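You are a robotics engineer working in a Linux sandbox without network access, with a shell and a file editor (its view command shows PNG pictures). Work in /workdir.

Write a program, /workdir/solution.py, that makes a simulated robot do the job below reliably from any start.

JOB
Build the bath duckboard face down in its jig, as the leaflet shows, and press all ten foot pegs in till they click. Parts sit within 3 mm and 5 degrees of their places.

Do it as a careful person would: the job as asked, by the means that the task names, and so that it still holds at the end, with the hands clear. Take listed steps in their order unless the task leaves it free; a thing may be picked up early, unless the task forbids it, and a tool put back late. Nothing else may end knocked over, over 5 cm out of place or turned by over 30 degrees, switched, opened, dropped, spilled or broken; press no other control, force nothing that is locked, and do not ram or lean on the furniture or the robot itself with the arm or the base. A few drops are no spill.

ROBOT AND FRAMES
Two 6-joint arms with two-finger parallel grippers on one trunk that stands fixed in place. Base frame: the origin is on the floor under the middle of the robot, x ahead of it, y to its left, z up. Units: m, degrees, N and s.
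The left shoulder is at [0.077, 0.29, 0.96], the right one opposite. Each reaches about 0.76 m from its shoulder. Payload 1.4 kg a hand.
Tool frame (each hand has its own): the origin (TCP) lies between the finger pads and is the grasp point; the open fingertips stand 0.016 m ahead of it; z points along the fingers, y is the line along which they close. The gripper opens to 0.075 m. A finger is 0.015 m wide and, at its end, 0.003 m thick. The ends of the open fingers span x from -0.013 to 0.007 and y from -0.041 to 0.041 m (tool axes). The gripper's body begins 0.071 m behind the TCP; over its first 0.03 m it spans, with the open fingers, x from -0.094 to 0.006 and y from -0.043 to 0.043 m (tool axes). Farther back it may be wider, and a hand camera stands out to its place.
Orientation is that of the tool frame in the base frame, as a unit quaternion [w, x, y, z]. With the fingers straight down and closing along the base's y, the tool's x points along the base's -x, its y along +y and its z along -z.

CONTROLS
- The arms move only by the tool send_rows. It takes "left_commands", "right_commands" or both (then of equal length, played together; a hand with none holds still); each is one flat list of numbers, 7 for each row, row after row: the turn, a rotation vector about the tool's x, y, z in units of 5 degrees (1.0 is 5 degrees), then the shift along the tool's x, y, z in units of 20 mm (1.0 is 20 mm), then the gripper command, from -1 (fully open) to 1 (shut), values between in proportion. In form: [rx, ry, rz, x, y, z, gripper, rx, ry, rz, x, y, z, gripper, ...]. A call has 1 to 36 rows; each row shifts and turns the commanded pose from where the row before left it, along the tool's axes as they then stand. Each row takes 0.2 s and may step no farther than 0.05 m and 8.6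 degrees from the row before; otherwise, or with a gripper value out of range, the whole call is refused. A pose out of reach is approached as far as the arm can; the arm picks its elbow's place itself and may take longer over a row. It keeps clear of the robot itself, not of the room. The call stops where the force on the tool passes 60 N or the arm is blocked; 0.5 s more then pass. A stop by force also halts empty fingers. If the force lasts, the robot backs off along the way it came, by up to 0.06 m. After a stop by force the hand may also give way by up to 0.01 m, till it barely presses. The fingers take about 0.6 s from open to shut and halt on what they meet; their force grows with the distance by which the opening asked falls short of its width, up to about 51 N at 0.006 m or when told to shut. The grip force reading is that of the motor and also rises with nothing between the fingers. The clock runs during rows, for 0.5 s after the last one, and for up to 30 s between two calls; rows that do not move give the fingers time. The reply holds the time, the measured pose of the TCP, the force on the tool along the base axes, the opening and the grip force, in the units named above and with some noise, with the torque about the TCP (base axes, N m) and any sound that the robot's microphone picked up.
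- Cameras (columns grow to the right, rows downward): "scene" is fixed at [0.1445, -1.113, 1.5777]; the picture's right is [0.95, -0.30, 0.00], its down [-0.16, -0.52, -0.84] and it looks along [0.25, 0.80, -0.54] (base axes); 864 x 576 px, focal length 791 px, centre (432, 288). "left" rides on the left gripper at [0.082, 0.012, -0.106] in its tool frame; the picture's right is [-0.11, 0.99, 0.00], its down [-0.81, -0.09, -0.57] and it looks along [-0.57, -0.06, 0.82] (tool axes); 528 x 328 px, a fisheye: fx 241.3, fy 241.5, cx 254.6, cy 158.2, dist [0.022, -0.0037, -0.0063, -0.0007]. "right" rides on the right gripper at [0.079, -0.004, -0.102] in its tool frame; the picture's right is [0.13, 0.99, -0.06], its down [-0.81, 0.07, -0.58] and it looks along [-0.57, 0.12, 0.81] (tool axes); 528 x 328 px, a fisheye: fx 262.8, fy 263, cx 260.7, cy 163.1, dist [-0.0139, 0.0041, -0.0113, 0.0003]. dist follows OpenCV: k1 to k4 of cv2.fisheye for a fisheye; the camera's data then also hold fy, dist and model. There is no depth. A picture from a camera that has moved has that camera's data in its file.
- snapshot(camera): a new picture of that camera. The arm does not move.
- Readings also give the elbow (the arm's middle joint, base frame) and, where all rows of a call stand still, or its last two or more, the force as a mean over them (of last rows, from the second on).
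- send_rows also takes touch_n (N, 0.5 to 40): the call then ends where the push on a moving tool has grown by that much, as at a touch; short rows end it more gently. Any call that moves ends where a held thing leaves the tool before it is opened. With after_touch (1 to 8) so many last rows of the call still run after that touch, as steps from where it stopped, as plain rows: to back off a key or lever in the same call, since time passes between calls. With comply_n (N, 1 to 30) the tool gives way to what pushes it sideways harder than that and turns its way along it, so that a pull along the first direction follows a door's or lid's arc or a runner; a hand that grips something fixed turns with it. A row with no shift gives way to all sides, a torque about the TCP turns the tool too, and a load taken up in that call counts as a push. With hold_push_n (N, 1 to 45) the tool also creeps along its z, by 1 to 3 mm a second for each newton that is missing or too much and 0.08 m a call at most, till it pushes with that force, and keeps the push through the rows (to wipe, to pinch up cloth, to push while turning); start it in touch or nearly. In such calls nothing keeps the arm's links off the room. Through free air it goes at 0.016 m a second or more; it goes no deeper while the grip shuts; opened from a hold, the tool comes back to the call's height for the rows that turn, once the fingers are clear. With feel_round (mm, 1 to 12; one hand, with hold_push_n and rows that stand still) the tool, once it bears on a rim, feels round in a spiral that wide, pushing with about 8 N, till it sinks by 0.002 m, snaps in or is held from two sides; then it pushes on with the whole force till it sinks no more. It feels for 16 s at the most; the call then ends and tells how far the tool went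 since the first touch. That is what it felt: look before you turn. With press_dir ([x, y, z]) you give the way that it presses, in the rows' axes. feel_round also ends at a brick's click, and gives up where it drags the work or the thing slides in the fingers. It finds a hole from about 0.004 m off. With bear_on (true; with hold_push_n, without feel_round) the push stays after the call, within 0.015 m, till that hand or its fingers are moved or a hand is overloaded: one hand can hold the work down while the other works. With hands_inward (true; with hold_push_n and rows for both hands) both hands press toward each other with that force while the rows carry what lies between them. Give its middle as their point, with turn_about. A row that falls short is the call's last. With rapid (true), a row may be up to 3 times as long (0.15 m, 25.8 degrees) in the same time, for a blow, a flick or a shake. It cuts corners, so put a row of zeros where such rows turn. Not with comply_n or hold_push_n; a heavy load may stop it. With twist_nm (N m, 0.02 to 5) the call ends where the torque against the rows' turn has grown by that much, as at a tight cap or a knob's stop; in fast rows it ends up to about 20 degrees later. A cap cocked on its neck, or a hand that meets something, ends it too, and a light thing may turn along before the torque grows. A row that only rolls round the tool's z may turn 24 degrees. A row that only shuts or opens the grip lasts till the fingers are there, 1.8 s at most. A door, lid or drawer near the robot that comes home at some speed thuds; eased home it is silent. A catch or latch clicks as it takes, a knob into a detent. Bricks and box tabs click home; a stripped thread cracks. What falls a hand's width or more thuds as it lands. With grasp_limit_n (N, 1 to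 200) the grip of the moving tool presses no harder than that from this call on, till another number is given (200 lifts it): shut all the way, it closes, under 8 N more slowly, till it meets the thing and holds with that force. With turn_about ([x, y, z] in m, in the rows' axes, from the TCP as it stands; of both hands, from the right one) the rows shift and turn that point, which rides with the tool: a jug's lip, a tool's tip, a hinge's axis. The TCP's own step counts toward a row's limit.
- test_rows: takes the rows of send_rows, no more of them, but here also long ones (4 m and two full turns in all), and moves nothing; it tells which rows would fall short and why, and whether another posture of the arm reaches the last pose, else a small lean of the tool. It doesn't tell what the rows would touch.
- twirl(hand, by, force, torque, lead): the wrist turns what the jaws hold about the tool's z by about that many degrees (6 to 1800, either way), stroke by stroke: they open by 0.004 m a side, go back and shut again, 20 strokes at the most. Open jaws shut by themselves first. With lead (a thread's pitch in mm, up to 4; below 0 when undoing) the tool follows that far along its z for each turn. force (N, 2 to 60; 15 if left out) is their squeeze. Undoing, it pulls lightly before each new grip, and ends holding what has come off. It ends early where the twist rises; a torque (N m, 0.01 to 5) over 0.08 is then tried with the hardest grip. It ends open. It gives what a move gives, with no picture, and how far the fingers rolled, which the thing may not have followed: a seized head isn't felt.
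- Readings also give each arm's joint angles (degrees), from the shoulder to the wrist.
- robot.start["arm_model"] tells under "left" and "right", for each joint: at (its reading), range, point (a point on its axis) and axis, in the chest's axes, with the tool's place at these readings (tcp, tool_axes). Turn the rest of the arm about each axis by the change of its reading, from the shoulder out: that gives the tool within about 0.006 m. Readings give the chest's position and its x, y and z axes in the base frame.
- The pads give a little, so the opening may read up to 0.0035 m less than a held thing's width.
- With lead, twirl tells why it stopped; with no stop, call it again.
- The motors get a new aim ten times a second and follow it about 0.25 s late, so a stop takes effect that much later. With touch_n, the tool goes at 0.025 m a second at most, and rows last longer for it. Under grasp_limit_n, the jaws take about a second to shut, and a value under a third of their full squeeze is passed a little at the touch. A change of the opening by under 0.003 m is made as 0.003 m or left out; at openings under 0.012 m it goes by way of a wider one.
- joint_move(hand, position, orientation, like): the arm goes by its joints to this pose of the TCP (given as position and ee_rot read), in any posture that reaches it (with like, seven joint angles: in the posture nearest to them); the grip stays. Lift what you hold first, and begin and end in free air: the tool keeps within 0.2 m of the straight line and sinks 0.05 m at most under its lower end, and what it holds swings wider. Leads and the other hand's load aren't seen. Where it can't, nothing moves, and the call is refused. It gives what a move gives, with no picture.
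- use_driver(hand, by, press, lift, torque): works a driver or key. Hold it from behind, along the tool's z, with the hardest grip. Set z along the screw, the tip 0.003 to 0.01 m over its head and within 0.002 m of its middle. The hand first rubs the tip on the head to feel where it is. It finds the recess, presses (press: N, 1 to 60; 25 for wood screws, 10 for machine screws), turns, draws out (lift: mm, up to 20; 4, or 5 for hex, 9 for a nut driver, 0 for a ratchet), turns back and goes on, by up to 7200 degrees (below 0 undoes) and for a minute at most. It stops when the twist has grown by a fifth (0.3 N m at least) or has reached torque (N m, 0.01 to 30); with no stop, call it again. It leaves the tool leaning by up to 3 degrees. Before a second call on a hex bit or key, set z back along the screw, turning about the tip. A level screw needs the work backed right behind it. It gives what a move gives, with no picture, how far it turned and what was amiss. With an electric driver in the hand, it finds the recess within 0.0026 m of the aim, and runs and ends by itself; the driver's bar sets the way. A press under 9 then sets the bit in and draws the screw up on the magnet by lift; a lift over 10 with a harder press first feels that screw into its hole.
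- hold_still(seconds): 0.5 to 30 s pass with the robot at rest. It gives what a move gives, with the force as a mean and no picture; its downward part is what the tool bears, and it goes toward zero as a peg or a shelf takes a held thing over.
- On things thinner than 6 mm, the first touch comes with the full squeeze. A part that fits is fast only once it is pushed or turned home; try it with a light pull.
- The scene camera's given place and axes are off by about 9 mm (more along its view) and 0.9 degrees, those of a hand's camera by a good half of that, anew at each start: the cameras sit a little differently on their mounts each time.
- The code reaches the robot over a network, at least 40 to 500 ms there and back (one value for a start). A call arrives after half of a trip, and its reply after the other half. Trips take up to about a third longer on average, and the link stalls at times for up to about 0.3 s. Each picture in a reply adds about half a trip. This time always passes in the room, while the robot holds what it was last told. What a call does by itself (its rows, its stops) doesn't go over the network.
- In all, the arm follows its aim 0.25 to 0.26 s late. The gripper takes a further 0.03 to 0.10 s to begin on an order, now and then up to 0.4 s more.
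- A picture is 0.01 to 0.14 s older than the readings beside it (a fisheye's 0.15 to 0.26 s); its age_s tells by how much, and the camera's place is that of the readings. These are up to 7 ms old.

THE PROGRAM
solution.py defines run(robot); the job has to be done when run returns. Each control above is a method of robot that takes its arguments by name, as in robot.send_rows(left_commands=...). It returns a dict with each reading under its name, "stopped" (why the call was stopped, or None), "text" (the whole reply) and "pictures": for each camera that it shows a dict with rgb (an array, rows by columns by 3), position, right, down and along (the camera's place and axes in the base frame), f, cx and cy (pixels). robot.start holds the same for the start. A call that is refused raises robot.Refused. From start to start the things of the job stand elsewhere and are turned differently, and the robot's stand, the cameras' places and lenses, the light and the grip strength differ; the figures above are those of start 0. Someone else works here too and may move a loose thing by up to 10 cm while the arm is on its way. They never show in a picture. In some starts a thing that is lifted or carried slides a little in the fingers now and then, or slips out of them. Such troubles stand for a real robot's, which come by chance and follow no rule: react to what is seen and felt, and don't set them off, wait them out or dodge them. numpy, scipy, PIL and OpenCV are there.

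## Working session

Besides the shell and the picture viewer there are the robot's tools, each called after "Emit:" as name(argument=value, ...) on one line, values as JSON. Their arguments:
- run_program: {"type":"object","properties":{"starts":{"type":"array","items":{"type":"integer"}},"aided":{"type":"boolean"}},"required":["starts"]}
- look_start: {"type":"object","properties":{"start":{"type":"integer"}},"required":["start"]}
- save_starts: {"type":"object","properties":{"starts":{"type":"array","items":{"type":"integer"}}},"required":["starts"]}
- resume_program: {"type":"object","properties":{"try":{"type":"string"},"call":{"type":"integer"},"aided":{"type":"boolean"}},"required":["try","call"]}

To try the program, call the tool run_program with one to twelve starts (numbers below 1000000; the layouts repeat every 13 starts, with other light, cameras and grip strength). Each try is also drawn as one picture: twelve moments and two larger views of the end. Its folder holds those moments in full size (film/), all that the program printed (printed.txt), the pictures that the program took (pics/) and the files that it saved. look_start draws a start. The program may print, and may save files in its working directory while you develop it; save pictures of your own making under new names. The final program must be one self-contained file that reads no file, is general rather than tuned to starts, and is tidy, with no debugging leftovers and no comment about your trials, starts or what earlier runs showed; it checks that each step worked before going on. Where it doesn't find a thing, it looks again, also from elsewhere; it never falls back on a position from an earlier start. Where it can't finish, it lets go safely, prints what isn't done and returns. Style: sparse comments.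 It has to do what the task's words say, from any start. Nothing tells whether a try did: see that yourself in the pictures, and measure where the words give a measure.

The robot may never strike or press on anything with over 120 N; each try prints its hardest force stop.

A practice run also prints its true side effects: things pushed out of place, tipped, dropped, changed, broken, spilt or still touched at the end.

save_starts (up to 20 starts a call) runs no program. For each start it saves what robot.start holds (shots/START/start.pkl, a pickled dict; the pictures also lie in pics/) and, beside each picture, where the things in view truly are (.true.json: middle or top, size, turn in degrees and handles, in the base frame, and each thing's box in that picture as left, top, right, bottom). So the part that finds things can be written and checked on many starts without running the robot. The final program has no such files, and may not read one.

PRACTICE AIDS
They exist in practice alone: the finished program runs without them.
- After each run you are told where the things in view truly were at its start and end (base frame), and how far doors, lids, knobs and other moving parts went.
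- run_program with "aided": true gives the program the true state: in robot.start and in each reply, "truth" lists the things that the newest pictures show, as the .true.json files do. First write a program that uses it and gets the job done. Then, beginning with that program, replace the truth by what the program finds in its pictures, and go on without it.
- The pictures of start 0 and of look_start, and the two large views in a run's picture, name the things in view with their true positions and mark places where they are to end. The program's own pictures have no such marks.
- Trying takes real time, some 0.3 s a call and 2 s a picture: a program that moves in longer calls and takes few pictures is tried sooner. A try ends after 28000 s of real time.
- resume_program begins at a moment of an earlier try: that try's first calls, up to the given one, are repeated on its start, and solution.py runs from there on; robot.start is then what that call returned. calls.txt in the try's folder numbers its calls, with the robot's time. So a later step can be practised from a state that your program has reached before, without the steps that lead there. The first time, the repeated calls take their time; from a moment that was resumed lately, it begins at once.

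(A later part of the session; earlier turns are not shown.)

Emit:
run_program(starts=[167,168,169,170,171,172,173,174])

```text
start 167: the program ran to its end; ended at 1304 s after 425 calls; force stops 0; side effects: none; picture: runs/051_start167/film.png
truly, at the start (base frame, m): duckboard jig middle [0.513, 0.11, 0.754], turned -90.0 degrees; cypress slat middle [0.521, 0.273, 0.746], turned 178.0 degrees; cypress slat middle [0.449, 0.328, 0.746], turned 3.0 degrees; cypress slat middle [0.503, 0.381, 0.746], turned -177.0 degrees; cypress slat middle [0.494, 0.437, 0.746], turned -174.0 degrees; cypress slat middle [0.498, 0.492, 0.746], turned -177.0 degrees; notched batten middle [0.469, -0.082, 0.748], turned -78.0 degrees; notched batten middle [0.34, 0.07, 0.74], turned 23.0 degrees; foot peg middle [0.437, -0.18, 0.758], turned -90.0 degrees; foot peg middle [0.439, -0.223, 0.758], turned -69.0 degrees; foot peg middle [0.441, -0.267, 0.758], turned 131.0 degrees; foot peg middle [0.48, -0.178, 0.758], turned -31.0 degrees; foot peg middle [0.482, -0.221, 0.758], turned -50.0 degrees; foot peg middle [0.484, -0.265, 0.758], turned 131.0 degrees; foot peg middle [0.632, -0.178, 0.747], turned -160.0 degrees; foot peg middle [0.654, -0.128, 0.747], turned 144.0 degrees
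truly, at the end (base frame, m): duckboard jig middle [0.51, 0.109, 0.754], turned -89.0 degrees; cypress slat middle [0.471, 0.109, 0.755], turned 91.0 degrees; cypress slat middle [0.588, 0.11, 0.755], turned 91.0 degrees; cypress slat middle [0.51, 0.109, 0.755], turned 91.0 degrees; cypress slat middle [0.549, 0.11, 0.755], turned -89.0 degrees; cypress slat middle [0.432, 0.108, 0.755], turned 91.0 degrees; notched batten middle [0.509, 0.17, 0.766], turned -89.0 degrees; notched batten middle [0.51, 0.049, 0.766], turned 91.0 degrees; foot peg middle [0.587, 0.171, 0.769], turned -48.0 degrees; foot peg middle [0.511, 0.049, 0.77], turned -51.0 degrees; foot peg middle [0.431, 0.169, 0.769], turned -180.0 degrees; foot peg middle [0.433, 0.048, 0.769], turned -14.0 degrees; foot peg middle [0.472, 0.048, 0.769], turned -31.0 degrees; foot peg middle [0.55, 0.049, 0.769], turned 165.0 degrees; foot peg middle [0.47, 0.169, 0.77], turned 153.0 degrees; foot peg middle [0.548, 0.17, 0.769], turned 156.0 degrees
The duckboard is built, and all ten pegs have clicked.

start 168: the program ran to its end; ended at 2089 s after 616 calls; force stops 0; side effects: none; picture: runs/051_start168/film.png
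truly, at the start (base frame, m): duckboard jig middle [0.528, 0.011, 0.754], turned -102.0 degrees; cypress slat middle [0.567, 0.183, 0.746], turned 168.0 degrees; cypress slat middle [0.587, 0.256, 0.746], turned 167.0 degrees; cypress slat middle [0.59, 0.306, 0.746], turned 166.0 degrees; cypress slat middle [0.604, 0.361, 0.746], turned -9.0 degrees; cypress slat middle [0.618, 0.417, 0.746], turned 166.0 degrees; notched batten middle [0.472, -0.152, 0.748], turned 78.0 degrees; notched batten middle [0.459, -0.191, 0.748], turned 75.0 degrees; foot peg middle [0.363, -0.228, 0.758], turned 57.0 degrees; foot peg middle [0.353, -0.271, 0.758], turned 22.0 degrees; foot peg middle [0.342, -0.315, 0.758], turned -66.0 degrees; foot peg middle [0.406, -0.238, 0.758], turned 146.0 degrees; foot peg middle [0.395, -0.282, 0.758], turned -34.0 degrees; foot peg middle [0.385, -0.325, 0.758], turned -14.0 degrees; foot peg middle [0.411, -0.394, 0.74], turned -29.0 degrees; foot peg middle [0.452, -0.402, 0.74], turned -155.0 degrees
truly, at the end (base frame, m): duckboard jig middle [0.527, 0.011, 0.754], turned -102.0 degrees; cypress slat middle [0.605, -0.005, 0.755], turned 78.0 degrees; cypress slat middle [0.566, 0.003, 0.755], turned 78.0 degrees; cypress slat middle [0.448, 0.027, 0.755], turned 78.0 degrees; cypress slat middle [0.526, 0.011, 0.755], turned -102.0 degrees; cypress slat middle [0.487, 0.019, 0.755], turned 78.0 degrees; notched batten middle [0.539, 0.072, 0.767], turned 79.0 degrees; notched batten middle [0.514, -0.05, 0.767], turned 78.0 degrees; foot peg middle [0.553, -0.058, 0.77], turned 73.0 degrees; foot peg middle [0.514, -0.05, 0.77], turned 51.0 degrees; foot peg middle [0.435, -0.034, 0.77], turned -26.0 degrees; foot peg middle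 [0.593, -0.066, 0.77], turned 161.0 degrees; foot peg middle [0.46, 0.088, 0.77], turned 10.0 degrees; foot peg middle [0.475, -0.042, 0.77], turned 2.0 degrees; foot peg middle [0.539, 0.072, 0.77], turned 143.0 degrees; foot peg middle [0.578, 0.064, 0.77], turned 166.0 degrees
The duckboard is built, and all ten pegs have clicked.

start 169: the program ran to its end; ended at 1350 s after 482 calls; force stops 0; side effects: none; picture: runs/051_start169/film.png
truly, at the start (base frame, m): duckboard jig middle [0.567, 0.061, 0.767], turned -85.0 degrees; cypress slat middle [0.37, 0.131, 0.751], turned -92.0 degrees; cypress slat middle [0.555, 0.273, 0.759], turned 180.0 degrees; cypress slat middle [0.533, 0.326, 0.759], turned 177.0 degrees; cypress slat middle [0.528, 0.405, 0.759], turned -180.0 degrees; cypress slat middle [0.534, 0.454, 0.759], turned -178.0 degrees; notched batten middle [0.54, -0.126, 0.761], turned 86.0 degrees; notched batten middle [0.46, -0.178, 0.761], turned -88.0 degrees; foot peg middle [0.464, -0.247, 0.772], turned -90.0 degrees; foot peg middle [0.466, -0.292, 0.772], turned 45.0 degrees; foot peg middle [0.467, -0.338, 0.772], turned -88.0 degrees; foot peg middle [0.509, -0.245, 0.772], turned 10.0 degrees; foot peg middle [0.51, -0.291, 0.772], turned -132.0 degrees; foot peg middle [0.512, -0.336, 0.772], turned 178.0 degrees; foot peg middle [0.664, -0.231, 0.76], turned 167.0 degrees; foot peg middle [0.629, -0.313, 0.76], turned -149.0 degrees
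truly, at the end (base frame, m): duckboard jig middle [0.566, 0.06, 0.767], turned -85.0 degrees; cypress slat middle [0.647, 0.067, 0.769], turned -85.0 degrees; cypress slat middle [0.484, 0.053, 0.769], turned 95.0 degrees; cypress slat middle [0.606, 0.064, 0.769], turned 95.0 degrees; cypress slat middle [0.525, 0.056, 0.769], turned 95.0 degrees; cypress slat middle [0.566, 0.06, 0.769], turned 95.0 degrees; notched batten middle [0.559, 0.123, 0.78], turned 95.0 degrees; notched batten middle [0.572, -0.003, 0.78], turned -85.0 degrees; foot peg middle [0.612, 0.001, 0.784], turned -78.0 degrees; foot peg middle [0.572, -0.003, 0.783], turned 63.0 degrees; foot peg middle [0.49, -0.01, 0.783], turned -70.0 degrees; foot peg middle [0.479, 0.116, 0.783], turned 47.0 degrees; foot peg middle [0.531, -0.007, 0.783], turned -115.0 degrees; foot peg middle [0.519, 0.119, 0.784], turned -155.0 degrees; foot peg middle [0.6, 0.127, 0.784], turned 175.0 degrees; foot peg middle [0.56, 0.123, 0.783], turned -131.0 degrees
The duckboard is built, and all ten pegs have clicked.

start 170: the program ran to its end; ended at 1462 s after 461 calls; force stops 0; side effects: none; picture: runs/051_start170/film.png
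truly, at the start (base frame, m): duckboard jig middle [0.559, -0.022, 0.755], turned 5.0 degrees; cypress slat middle [0.572, 0.154, 0.747], turned 175.0 degrees; cypress slat middle [0.56, 0.217, 0.747], turned -178.0 degrees; cypress slat middle [0.57, 0.28, 0.747], turned 1.0 degrees; cypress slat middle [0.571, 0.349, 0.747], turned 177.0 degrees; cypress slat middle [0.574, 0.393, 0.747], turned 178.0 degrees; notched batten middle [0.549, -0.164, 0.749], turned 93.0 degrees; notched batten middle [0.556, -0.234, 0.749], turned 96.0 degrees; foot peg middle [0.458, -0.279, 0.76], turned 37.0 degrees; foot peg middle [0.457, -0.323, 0.76], turned -92.0 degrees; foot peg middle [0.455, -0.367, 0.76], turned -35.0 degrees; foot peg middle [0.502, -0.28, 0.76], turned 60.0 degrees; foot peg middle [0.5, -0.324, 0.76], turned -176.0 degrees; foot peg middle [0.499, -0.368, 0.76], turned 89.0 degrees; foot peg middle [0.628, -0.397, 0.749], turned -9.0 degrees; foot peg middle [0.613, -0.321, 0.749], turned -91.0 degrees
truly, at the end (base frame, m): duckboard jig middle [0.558, -0.022, 0.755], turned 5.0 degrees; cypress slat middle [0.55, 0.056, 0.757], turned -175.0 degrees; cypress slat middle [0.565, -0.101, 0.757], turned 5.0 degrees; cypress slat middle [0.554, 0.017, 0.757], turned 5.0 degrees; cypress slat middle [0.558, -0.022, 0.757], turned -175.0 degrees; cypress slat middle [0.562, -0.062, 0.757], turned -175.0 degrees; notched batten middle [0.618, -0.017, 0.768], turned -175.0 degrees; notched batten middle [0.497, -0.028, 0.768], turned -174.0 degrees; foot peg middle [0.504, -0.107, 0.772], turned 53.0 degrees; foot peg middle [0.622, -0.056, 0.771], turned -74.0 degrees; foot peg middle [0.497, -0.028, 0.771], turned 1.0 degrees; foot peg middle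 [0.493, 0.011, 0.771], turned 92.0 degrees; foot peg middle [0.489, 0.051, 0.772], turned -135.0 degrees; foot peg middle [0.626, -0.095, 0.771], turned 119.0 degrees; foot peg middle [0.611, 0.062, 0.771], turned 126.0 degrees; foot peg middle [0.615, 0.023, 0.771], turned 63.0 degrees
The duckboard is built, and all ten pegs have clicked.

start 171: the program ran to its end; ended at 1468 s after 491 calls; force stops 0; side effects: none; picture: runs/051_start171/film.png
truly, at the start (base frame, m): duckboard jig middle [0.552, -0.105, 0.76], turned -98.0 degrees; cypress slat middle [0.556, 0.065, 0.752], turned 166.0 degrees; cypress slat middle [0.572, 0.126, 0.752], turned 164.0 degrees; cypress slat middle [0.6, 0.183, 0.752], turned -15.0 degrees; cypress slat middle [0.618, 0.235, 0.752], turned 167.0 degrees; cypress slat middle [0.623, 0.284, 0.752], turned 166.0 degrees; notched batten middle [0.409, -0.242, 0.754], turned -118.0 degrees; notched batten middle [0.464, -0.326, 0.754], turned 76.0 degrees; foot peg middle [0.362, -0.36, 0.764], turned 61.0 degrees; foot peg middle [0.351, -0.404, 0.764], turned -104.0 degrees; foot peg middle [0.32, -0.444, 0.764], turned 119.0 degrees; foot peg middle [0.405, -0.371, 0.764], turned 71.0 degrees; foot peg middle [0.394, -0.415, 0.764], turned -19.0 degrees; foot peg middle [0.383, -0.459, 0.764], turned 108.0 degrees; foot peg middle [0.435, -0.513, 0.753], turned -73.0 degrees; foot peg middle [0.41, -0.542, 0.746], turned -137.0 degrees
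truly, at the end (base frame, m): duckboard jig middle [0.551, -0.105, 0.76], turned -98.0 degrees; cypress slat middle [0.63, -0.117, 0.761], turned -98.0 degrees; cypress slat middle [0.591, -0.111, 0.761], turned 82.0 degrees; cypress slat middle [0.551, -0.105, 0.761], turned -98.0 degrees; cypress slat middle [0.511, -0.1, 0.761], turned 82.0 degrees; cypress slat middle [0.471, -0.094, 0.761], turned 82.0 degrees; notched batten middle [0.559, -0.044, 0.773], turned -98.0 degrees; notched batten middle [0.541, -0.167, 0.773], turned 82.0 degrees; foot peg middle [0.542, -0.167, 0.776], turned 91.0 degrees; foot peg middle [0.462, -0.156, 0.776], turned -64.0 degrees; foot peg middle [0.582, -0.173, 0.777], turned 154.0 degrees; foot peg middle [0.502, -0.161, 0.776], turned 100.0 degrees; foot peg middle [0.52, -0.038, 0.776], turned 20.0 degrees; foot peg middle [0.48, -0.032, 0.776], turned 140.0 degrees; foot peg middle [0.639, -0.055, 0.777], turned -163.0 degrees; foot peg middle [0.599, -0.049, 0.776], turned 170.0 degrees
The duckboard is built, and all ten pegs have clicked.

start 172: the program ran to its end; ended at 408 s after 94 calls; force stops 0; side effects: none; picture: runs/051_start172/film.png
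truly, at the start (base frame, m): duckboard jig middle [0.531, 0.046, 0.76], turned -89.0 degrees; cypress slat middle [0.541, 0.241, 0.752], turned 178.0 degrees; cypress slat middle [0.541, 0.295, 0.752], turned 175.0 degrees; cypress slat middle [0.554, 0.354, 0.752], turned 175.0 degrees; cypress slat middle [0.543, 0.417, 0.752], turned -7.0 degrees; cypress slat middle [0.551, 0.47, 0.752], turned 172.0 degrees; notched batten middle [0.514, -0.129, 0.754], turned 93.0 degrees; notched batten middle [0.483, -0.18, 0.754], turned -89.0 degrees; foot peg middle [0.398, -0.23, 0.764], turned 77.0 degrees; foot peg middle [0.394, -0.277, 0.764], turned -137.0 degrees; foot peg middle [0.391, -0.323, 0.764], turned -61.0 degrees; foot peg middle [0.444, -0.234, 0.764], turned -13.0 degrees; foot peg middle [0.44, -0.28, 0.764], turned -65.0 degrees; foot peg middle [0.436, -0.327, 0.764], turned -20.0 degrees; foot peg middle [0.585, -0.232, 0.753], turned 87.0 degrees; foot peg middle [0.505, -0.367, 0.753], turned -154.0 degrees
truly, at the end (base frame, m): duckboard jig middle [0.602, 0.04, 0.76], turned -89.0 degrees; cypress slat middle [0.541, 0.241, 0.752], turned 178.0 degrees; cypress slat middle [0.541, 0.295, 0.752], turned 175.0 degrees; cypress slat middle [0.554, 0.354, 0.752], turned 175.0 degrees; cypress slat middle [0.543, 0.417, 0.752], turned -7.0 degrees; cypress slat middle [0.551, 0.47, 0.752], turned 172.0 degrees; notched batten middle [0.514, -0.129, 0.754], turned 93.0 degrees; notched batten middle [0.483, -0.18, 0.754], turned -89.0 degrees; foot peg middle [0.398, -0.23, 0.764], turned 77.0 degrees; foot peg middle [0.394, -0.277, 0.764], turned -137.0 degrees; foot peg middle [0.391, -0.323, 0.764], turned -61.0 degrees; foot peg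 middle [0.444, -0.234, 0.764], turned -13.0 degrees; foot peg middle [0.44, -0.28, 0.764], turned -65.0 degrees; foot peg middle [0.436, -0.327, 0.764], turned -20.0 degrees; foot peg middle [0.584, -0.232, 0.753], turned 177.0 degrees; foot peg middle [0.505, -0.366, 0.753], turned 117.0 degrees
Stopped: not every slat is seated
Not in place: 5 slat(s), 2 batten(s), 10 peg(s)

start 173: the program ran to its end; ended at 1394 s after 452 calls; force stops 0; side effects: none; picture: runs/051_start173/film.png
truly, at the start (base frame, m): duckboard jig middle [0.484, 0.166, 0.763], turned -84.0 degrees; cypress slat middle [0.459, 0.333, 0.755], turned 179.0 degrees; cypress slat middle [0.472, 0.397, 0.755], turned 10.0 degrees; cypress slat middle [0.45, 0.446, 0.755], turned -172.0 degrees; cypress slat middle [0.441, 0.502, 0.755], turned -178.0 degrees; cypress slat middle [0.404, 0.556, 0.755], turned 3.0 degrees; notched batten middle [0.498, 0.001, 0.757], turned 96.0 degrees; notched batten middle [0.516, -0.045, 0.757], turned 97.0 degrees; foot peg middle [0.44, -0.121, 0.767], turned 165.0 degrees; foot peg middle [0.446, -0.164, 0.767], turned -111.0 degrees; foot peg middle [0.459, -0.227, 0.767], turned 173.0 degrees; foot peg middle [0.469, -0.085, 0.756], turned 54.0 degrees; foot peg middle [0.489, -0.158, 0.767], turned 158.0 degrees; foot peg middle [0.495, -0.202, 0.767], turned 79.0 degrees; foot peg middle [0.652, -0.082, 0.756], turned 174.0 degrees; foot peg middle [0.652, -0.132, 0.756], turned 104.0 degrees
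truly, at the end (base frame, m): duckboard jig middle [0.484, 0.166, 0.763], turned -84.0 degrees; cypress slat middle [0.522, 0.17, 0.764], turned 96.0 degrees; cypress slat middle [0.562, 0.175, 0.764], turned -84.0 degrees; cypress slat middle [0.483, 0.166, 0.764], turned 96.0 degrees; cypress slat middle [0.444, 0.162, 0.764], turned 96.0 degrees; cypress slat middle [0.405, 0.157, 0.764], turned -84.0 degrees; notched batten middle [0.49, 0.105, 0.775], turned 96.0 degrees; notched batten middle [0.476, 0.226, 0.775], turned 96.0 degrees; foot peg middle [0.399, 0.218, 0.778], turned -156.0 degrees; foot peg middle [0.438, 0.222, 0.778], turned -72.0 degrees; foot peg middle [0.412, 0.097, 0.778], turned 145.0 degrees; foot peg middle [0.477, 0.227, 0.78], turned -160.0 degrees; foot peg middle [0.451, 0.101, 0.779], turned 177.0 degrees; foot peg middle [0.49, 0.106, 0.779], turned 114.0 degrees; foot peg middle [0.529, 0.11, 0.778], turned -170.0 degrees; foot peg middle [0.516, 0.231, 0.779], turned 179.0 degrees
The duckboard is built, and all ten pegs have clicked.

start 174: the program ran to its end; ended at 1540 s after 505 calls; force stops 0; side effects: none; picture: runs/051_start174/film.png
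truly, at the start (base frame, m): duckboard jig middle [0.504, 0.227, 0.757], turned -66.0 degrees; cypress slat middle [0.444, 0.397, 0.749], turned -171.0 degrees; cypress slat middle [0.423, 0.451, 0.749], turned -166.0 degrees; cypress slat middle [0.416, 0.497, 0.749], turned 16.0 degrees; cypress slat middle [0.389, 0.568, 0.749], turned -165.0 degrees; cypress slat middle [0.395, 0.618, 0.749], turned -164.0 degrees; notched batten middle [0.324, 0.06, 0.744], turned -174.0 degrees; notched batten middle [0.531, -0.008, 0.751], turned 102.0 degrees; foot peg middle [0.456, -0.063, 0.762], turned -76.0 degrees; foot peg middle [0.452, -0.127, 0.761], turned -54.0 degrees; foot peg middle [0.459, -0.158, 0.761], turned -19.0 degrees; foot peg middle [0.498, -0.052, 0.762], turned 39.0 degrees; foot peg middle [0.509, -0.095, 0.762], turned -16.0 degrees; foot peg middle [0.525, -0.158, 0.761], turned 144.0 degrees; foot peg middle [0.646, -0.032, 0.751], turned -106.0 degrees; foot peg middle [0.651, -0.105, 0.751], turned 157.0 degrees
truly, at the end (base frame, m): duckboard jig middle [0.502, 0.226, 0.757], turned -66.0 degrees; cypress slat middle [0.466, 0.21, 0.759], turned 114.0 degrees; cypress slat middle [0.538, 0.242, 0.759], turned -66.0 degrees; cypress slat middle [0.574, 0.259, 0.759], turned 114.0 degrees; cypress slat middle [0.502, 0.227, 0.759], turned 114.0 degrees; notched batten middle [0.527, 0.17, 0.77], turned -66.0 degrees; notched batten middle [0.477, 0.282, 0.77], turned 114.0 degrees; foot peg middle [0.563, 0.187, 0.773], turned -46.0 degrees; foot peg middle [0.513, 0.298, 0.773], turned 34.0 degrees; foot peg middle [0.549, 0.315, 0.773], turned 25.0 degrees; foot peg middle [0.49, 0.154, 0.773], turned -107.0 degrees; foot peg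 middle [0.527, 0.171, 0.773], turned -6.0 degrees; foot peg middle [0.599, 0.203, 0.773], turned 140.0 degrees; blue pyjama top middle [0.356, 0.792, 0.769], its own corners (two of the hem, then the upper outer ends) [[0.411, 0.706, 0.739], [0.391, 0.797, 0.737], [0.409, 0.876, 0.739], [0.272, 0.736, 0.736]], the middle of its top edge [0.294, 0.874, 0.746], 23% lying open
The duckboard is built, and all ten pegs have clicked.
```

```bash
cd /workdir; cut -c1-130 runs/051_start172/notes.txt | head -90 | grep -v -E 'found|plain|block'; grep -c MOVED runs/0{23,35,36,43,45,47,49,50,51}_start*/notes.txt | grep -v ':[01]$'
```

```text
c0 t0 p-1 MOVED
c4 t10 p0   jig scene 0.95 353 [-0.02 -0.11 0.00 12.0 -6.0 17.3] 0.22
c14 t42 p1 mount left [0.19 -0.33 0.49 0.95 -3.3 -1.3] [0.88 0.82 0.82 0.91]
c14 t42 p1   jig left 0.91 245 [-3.3 -0.22 2.1 -12.0 -2.1 -1.8] 7.39
c14 t42 p2   jig left 0.96 206 [0.29 -0.16 0.03 -0.70 1.7 0.49] 0.94
c14 t42 p3   jig left 0.91 173 [0.01 0.04 0.15 -0.96 1.2 0.37] 1.31
c14 t42 p4   jig left 0.96 212 [0.02 -0.06 0.06 0.66 0.44 0.12] 0.26
c17 t54 p5   jig left 0.73 240 [-0.06 0.02 0.01 1.6 -2.2 -3.0] 1.45
c20 t64 p6   jig left 0.94 116 [-0.07 0.06 -0.03 -0.36 -0.93 -0.23] 0.38
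c23 t74 p7   jig left 0.76 247 [0.07 -0.01 -0.11 0.64 -0.26 0.34] 0.25
c26 t84 p8   jig left 0.93 83 [0.07 -0.04 0.04 -0.15 0.61 0.48] 0.18
c38 t133 p9 mount right [-0.27 -0.08 -0.33 1.4 2.7 -2.1] [0.80 0.89 0.88 0.88]
c38 t133 p9   jig right 0.98 249 [-0.66 0.34 -3.4 12.0 -10.2 -0.35] 3.17
c38 t133 p10   jig right 0.96 171 [0.12 0.37 0.03 -0.13 0.79 0.96] 0.50
c38 t133 p11   jig right 0.91 197 [0.19 0.07 0.11 -0.75 0.03 1.5] 1.46
c38 t133 p12   jig right 0.96 237 [-0.10 -0.15 0.04 0.42 -1.1 -0.98] 0.94
c41 t145 p13   jig right 0.90 288 [0.17 0.52 0.24 -1.4 -0.67 3.1] 2.21
c43 t153 p14   jig right 0.88 202 [0.18 -0.09 -0.15 2.4 0.73 0.05] 2.51
c45 t162 p15   jig right 0.33 97 [-0.30 -0.50 -0.58 8.7 -1.0 -3.8] 16.07
c45 t162 p15   slack right 0.42 136 [0.02 -0.29 -0.20 7.6 27.9 0.08] 22.29
c47 t167 p16   jig right 0.33 113 [-0.29 -0.39 -0.43 7.5 -0.51 -3.8] 13.20
c47 t167 p16   slack right 0.35 118 [-0.10 -0.20 0.04 7.9 -12.0 -0.46] 5.48
c47 t167 p17 MOVED
c49 t175 p17   jig scene 0.07 25 [0.02 -0.00 -0.01 -0.06 0.14 0.09] 0.24
c49 t175 p17   slack scene 0.40 148 [0.06 0.04 0.17 6.7 -12.1 -0.76] 5.62
c50 t175 p18   jig scene 0.96 357 [0.10 0.01 0.01 0.10 -0.08 0.33] 0.23
c61 t218 p19 mount right [-0.05 -0.06 -0.08 0.05 -0.01 -0.11] [0.76 0.80 0.86 0.80]
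c61 t218 p19   jig right 0.99 248 [-0.03 -0.01 -0.10 0.15 0.29 -0.61] 0.29
c61 t218 p20   jig right 0.99 174 [-0.10 0.12 0.18 -1.7 -0.81 0.33] 1.15
c61 t218 p21   jig right 0.94 219 [0.07 -0.06 0.00 0.03 -0.76 0.43] 1.23
c61 t218 p22   jig right 0.99 236 [0.03 -0.03 -0.03 0.43 0.32 0.06] 0.12
c64 t229 p23   jig right 0.82 256 [0.10 0.12 -0.08 0.83 1.00 0.91] 0.67
c67 t240 p24   jig right 0.87 194 [-0.00 -0.03 0.06 -0.66 -0.18 -0.20] 0.19
c70 t250 p25   jig right 0.75 220 [-0.04 -0.09 -0.20 1.1 1.1 -0.18] 1.01
c73 t261 p26   jig right 0.69 126 [-0.13 0.02 -0.06 0.59 -0.46 -1.3] 0.53
c75 t268 p27   jig scene 0.97 359 [0.05 0.01 -0.00 0.00 0.00 0.03] 0.10
c75 t268 p28 plan slat 4 left inf 0 tilt -23.97 along -0.07 roll 24.00 face 0
c76 t268 p28   jig scene 0.96 356 [0.04 0.01 0.00 -0.01 0.00 -0.01] 0.06
c76 t268 p29 plan slat 4 left inf 0 tilt -23.97 along -0.07 roll 24.00 face 0
c77 t268 p29   jig scene 0.96 357 [0.03 0.01 0.00 0.00 0.00 -0.01] 0.04
c77 t268 p30 plan slat 4 left inf 0 tilt -23.97 along -0.07 roll 24.00 face 0
c78 t268 p30   jig scene 0.96 356 [0.03 0.01 -0.00 -0.01 0.00 -0.02] 0.03
c78 t268 p31 plan slat 4 left inf 0 tilt -23.97 along -0.07 roll 24.00 face 0
c79 t268 p31   jig scene 0.96 355 [0.02 0.01 0.00 -0.01 0.00 -0.02] 0.03
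c79 t268 p32 plan slat 4 left inf 0 tilt -23.97 along -0.07 roll 24.00 face 0
c80 t268 p32   jig scene 0.96 357 [0.02 0.01 0.00 -0.01 0.00 -0.02] 0.02
c80 t268 p33 plan slat 4 left inf 0 tilt -23.97 along -0.07 roll 24.00 face 0
runs/036_start116/notes.txt:4
runs/043_start128/notes.txt:2
runs/047_start148/notes.txt:6
runs/047_start150/notes.txt:2
runs/047_start151/notes.txt:2
runs/051_start172/notes.txt:2
```

View /workdir/runs/051_start172/film.png

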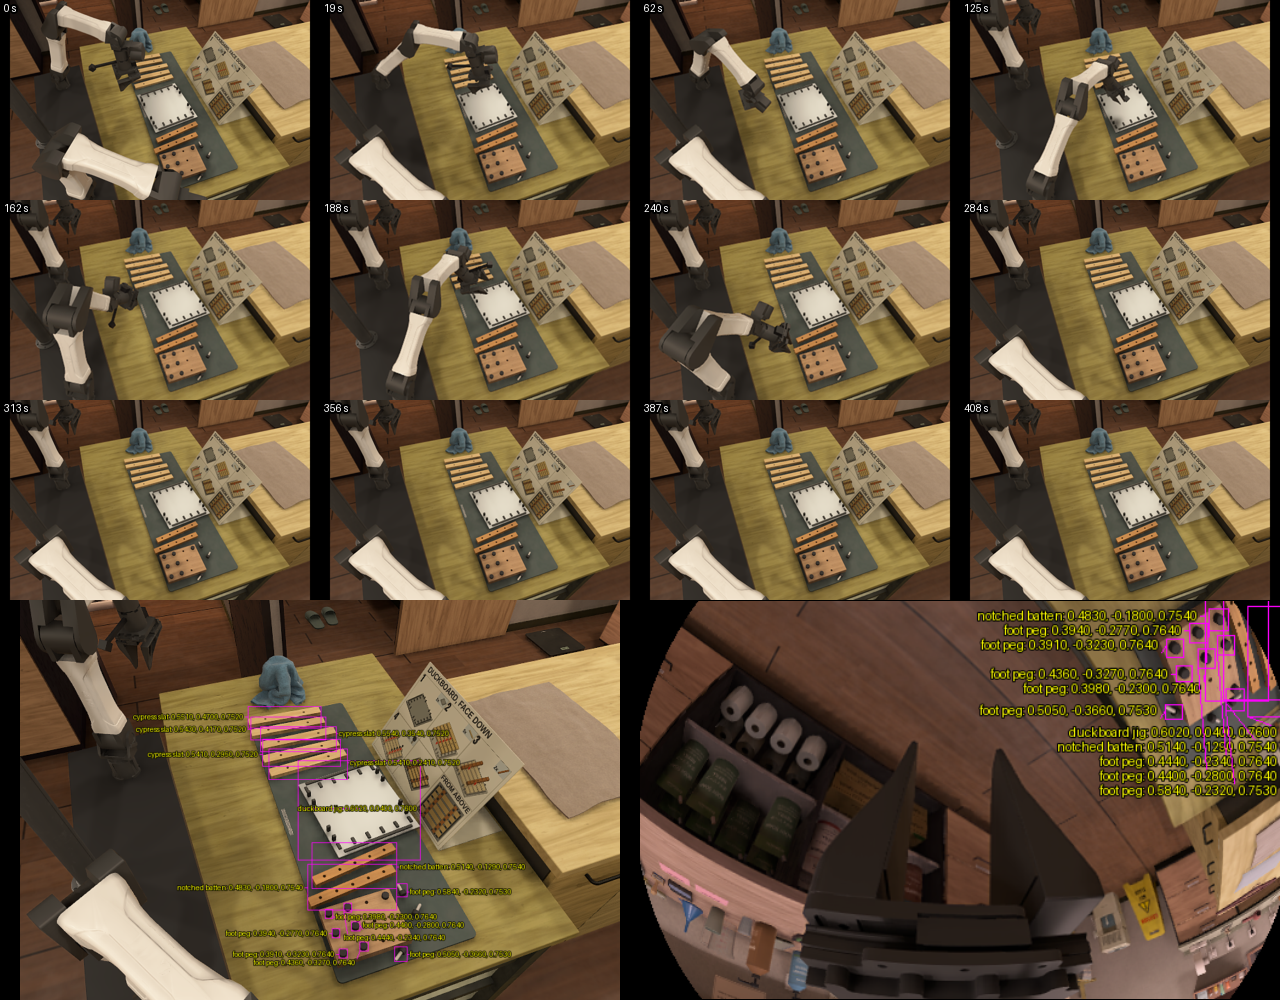

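```bash
cd /workdir && wc -l src/*.py
```

```text
   131 src/arm.py
   102 src/belief.py
    55 src/cam.py
    70 src/debug.py
   284 src/find.py
    89 src/fit.py
   375 src/job.py
   133 src/kin.py
    23 src/main.py
    61 src/old_fit.py
    80 src/old_pegs.py
   388 src/old_top.py
   382 src/pegs.py
    90 src/plan.py
   159 src/shapes.py
   313 src/world.py
    12 src/x1.py
    38 src/x10.py
    12 src/x11.py
    31 src/x12.py
    29 src/x13.py
    32 src/x14.py
    46 src/x15.py
    20 src/x16.py
    81 src/x17.py
    81 src/x18.py
    47 src/x19.py
    31 src/x2.py
    19 src/x20.py
     7 src/x21.py
    11 src/x22.py
     7 src/x23.py
    21 src/x3.py
    21 src/x4.py
    18 src/x5.py
    16 src/x6.py
    21 src/x7.py
    49 src/x8.py
    15 src/x9.py
    47 src/x_probe.py
  3447 total
```

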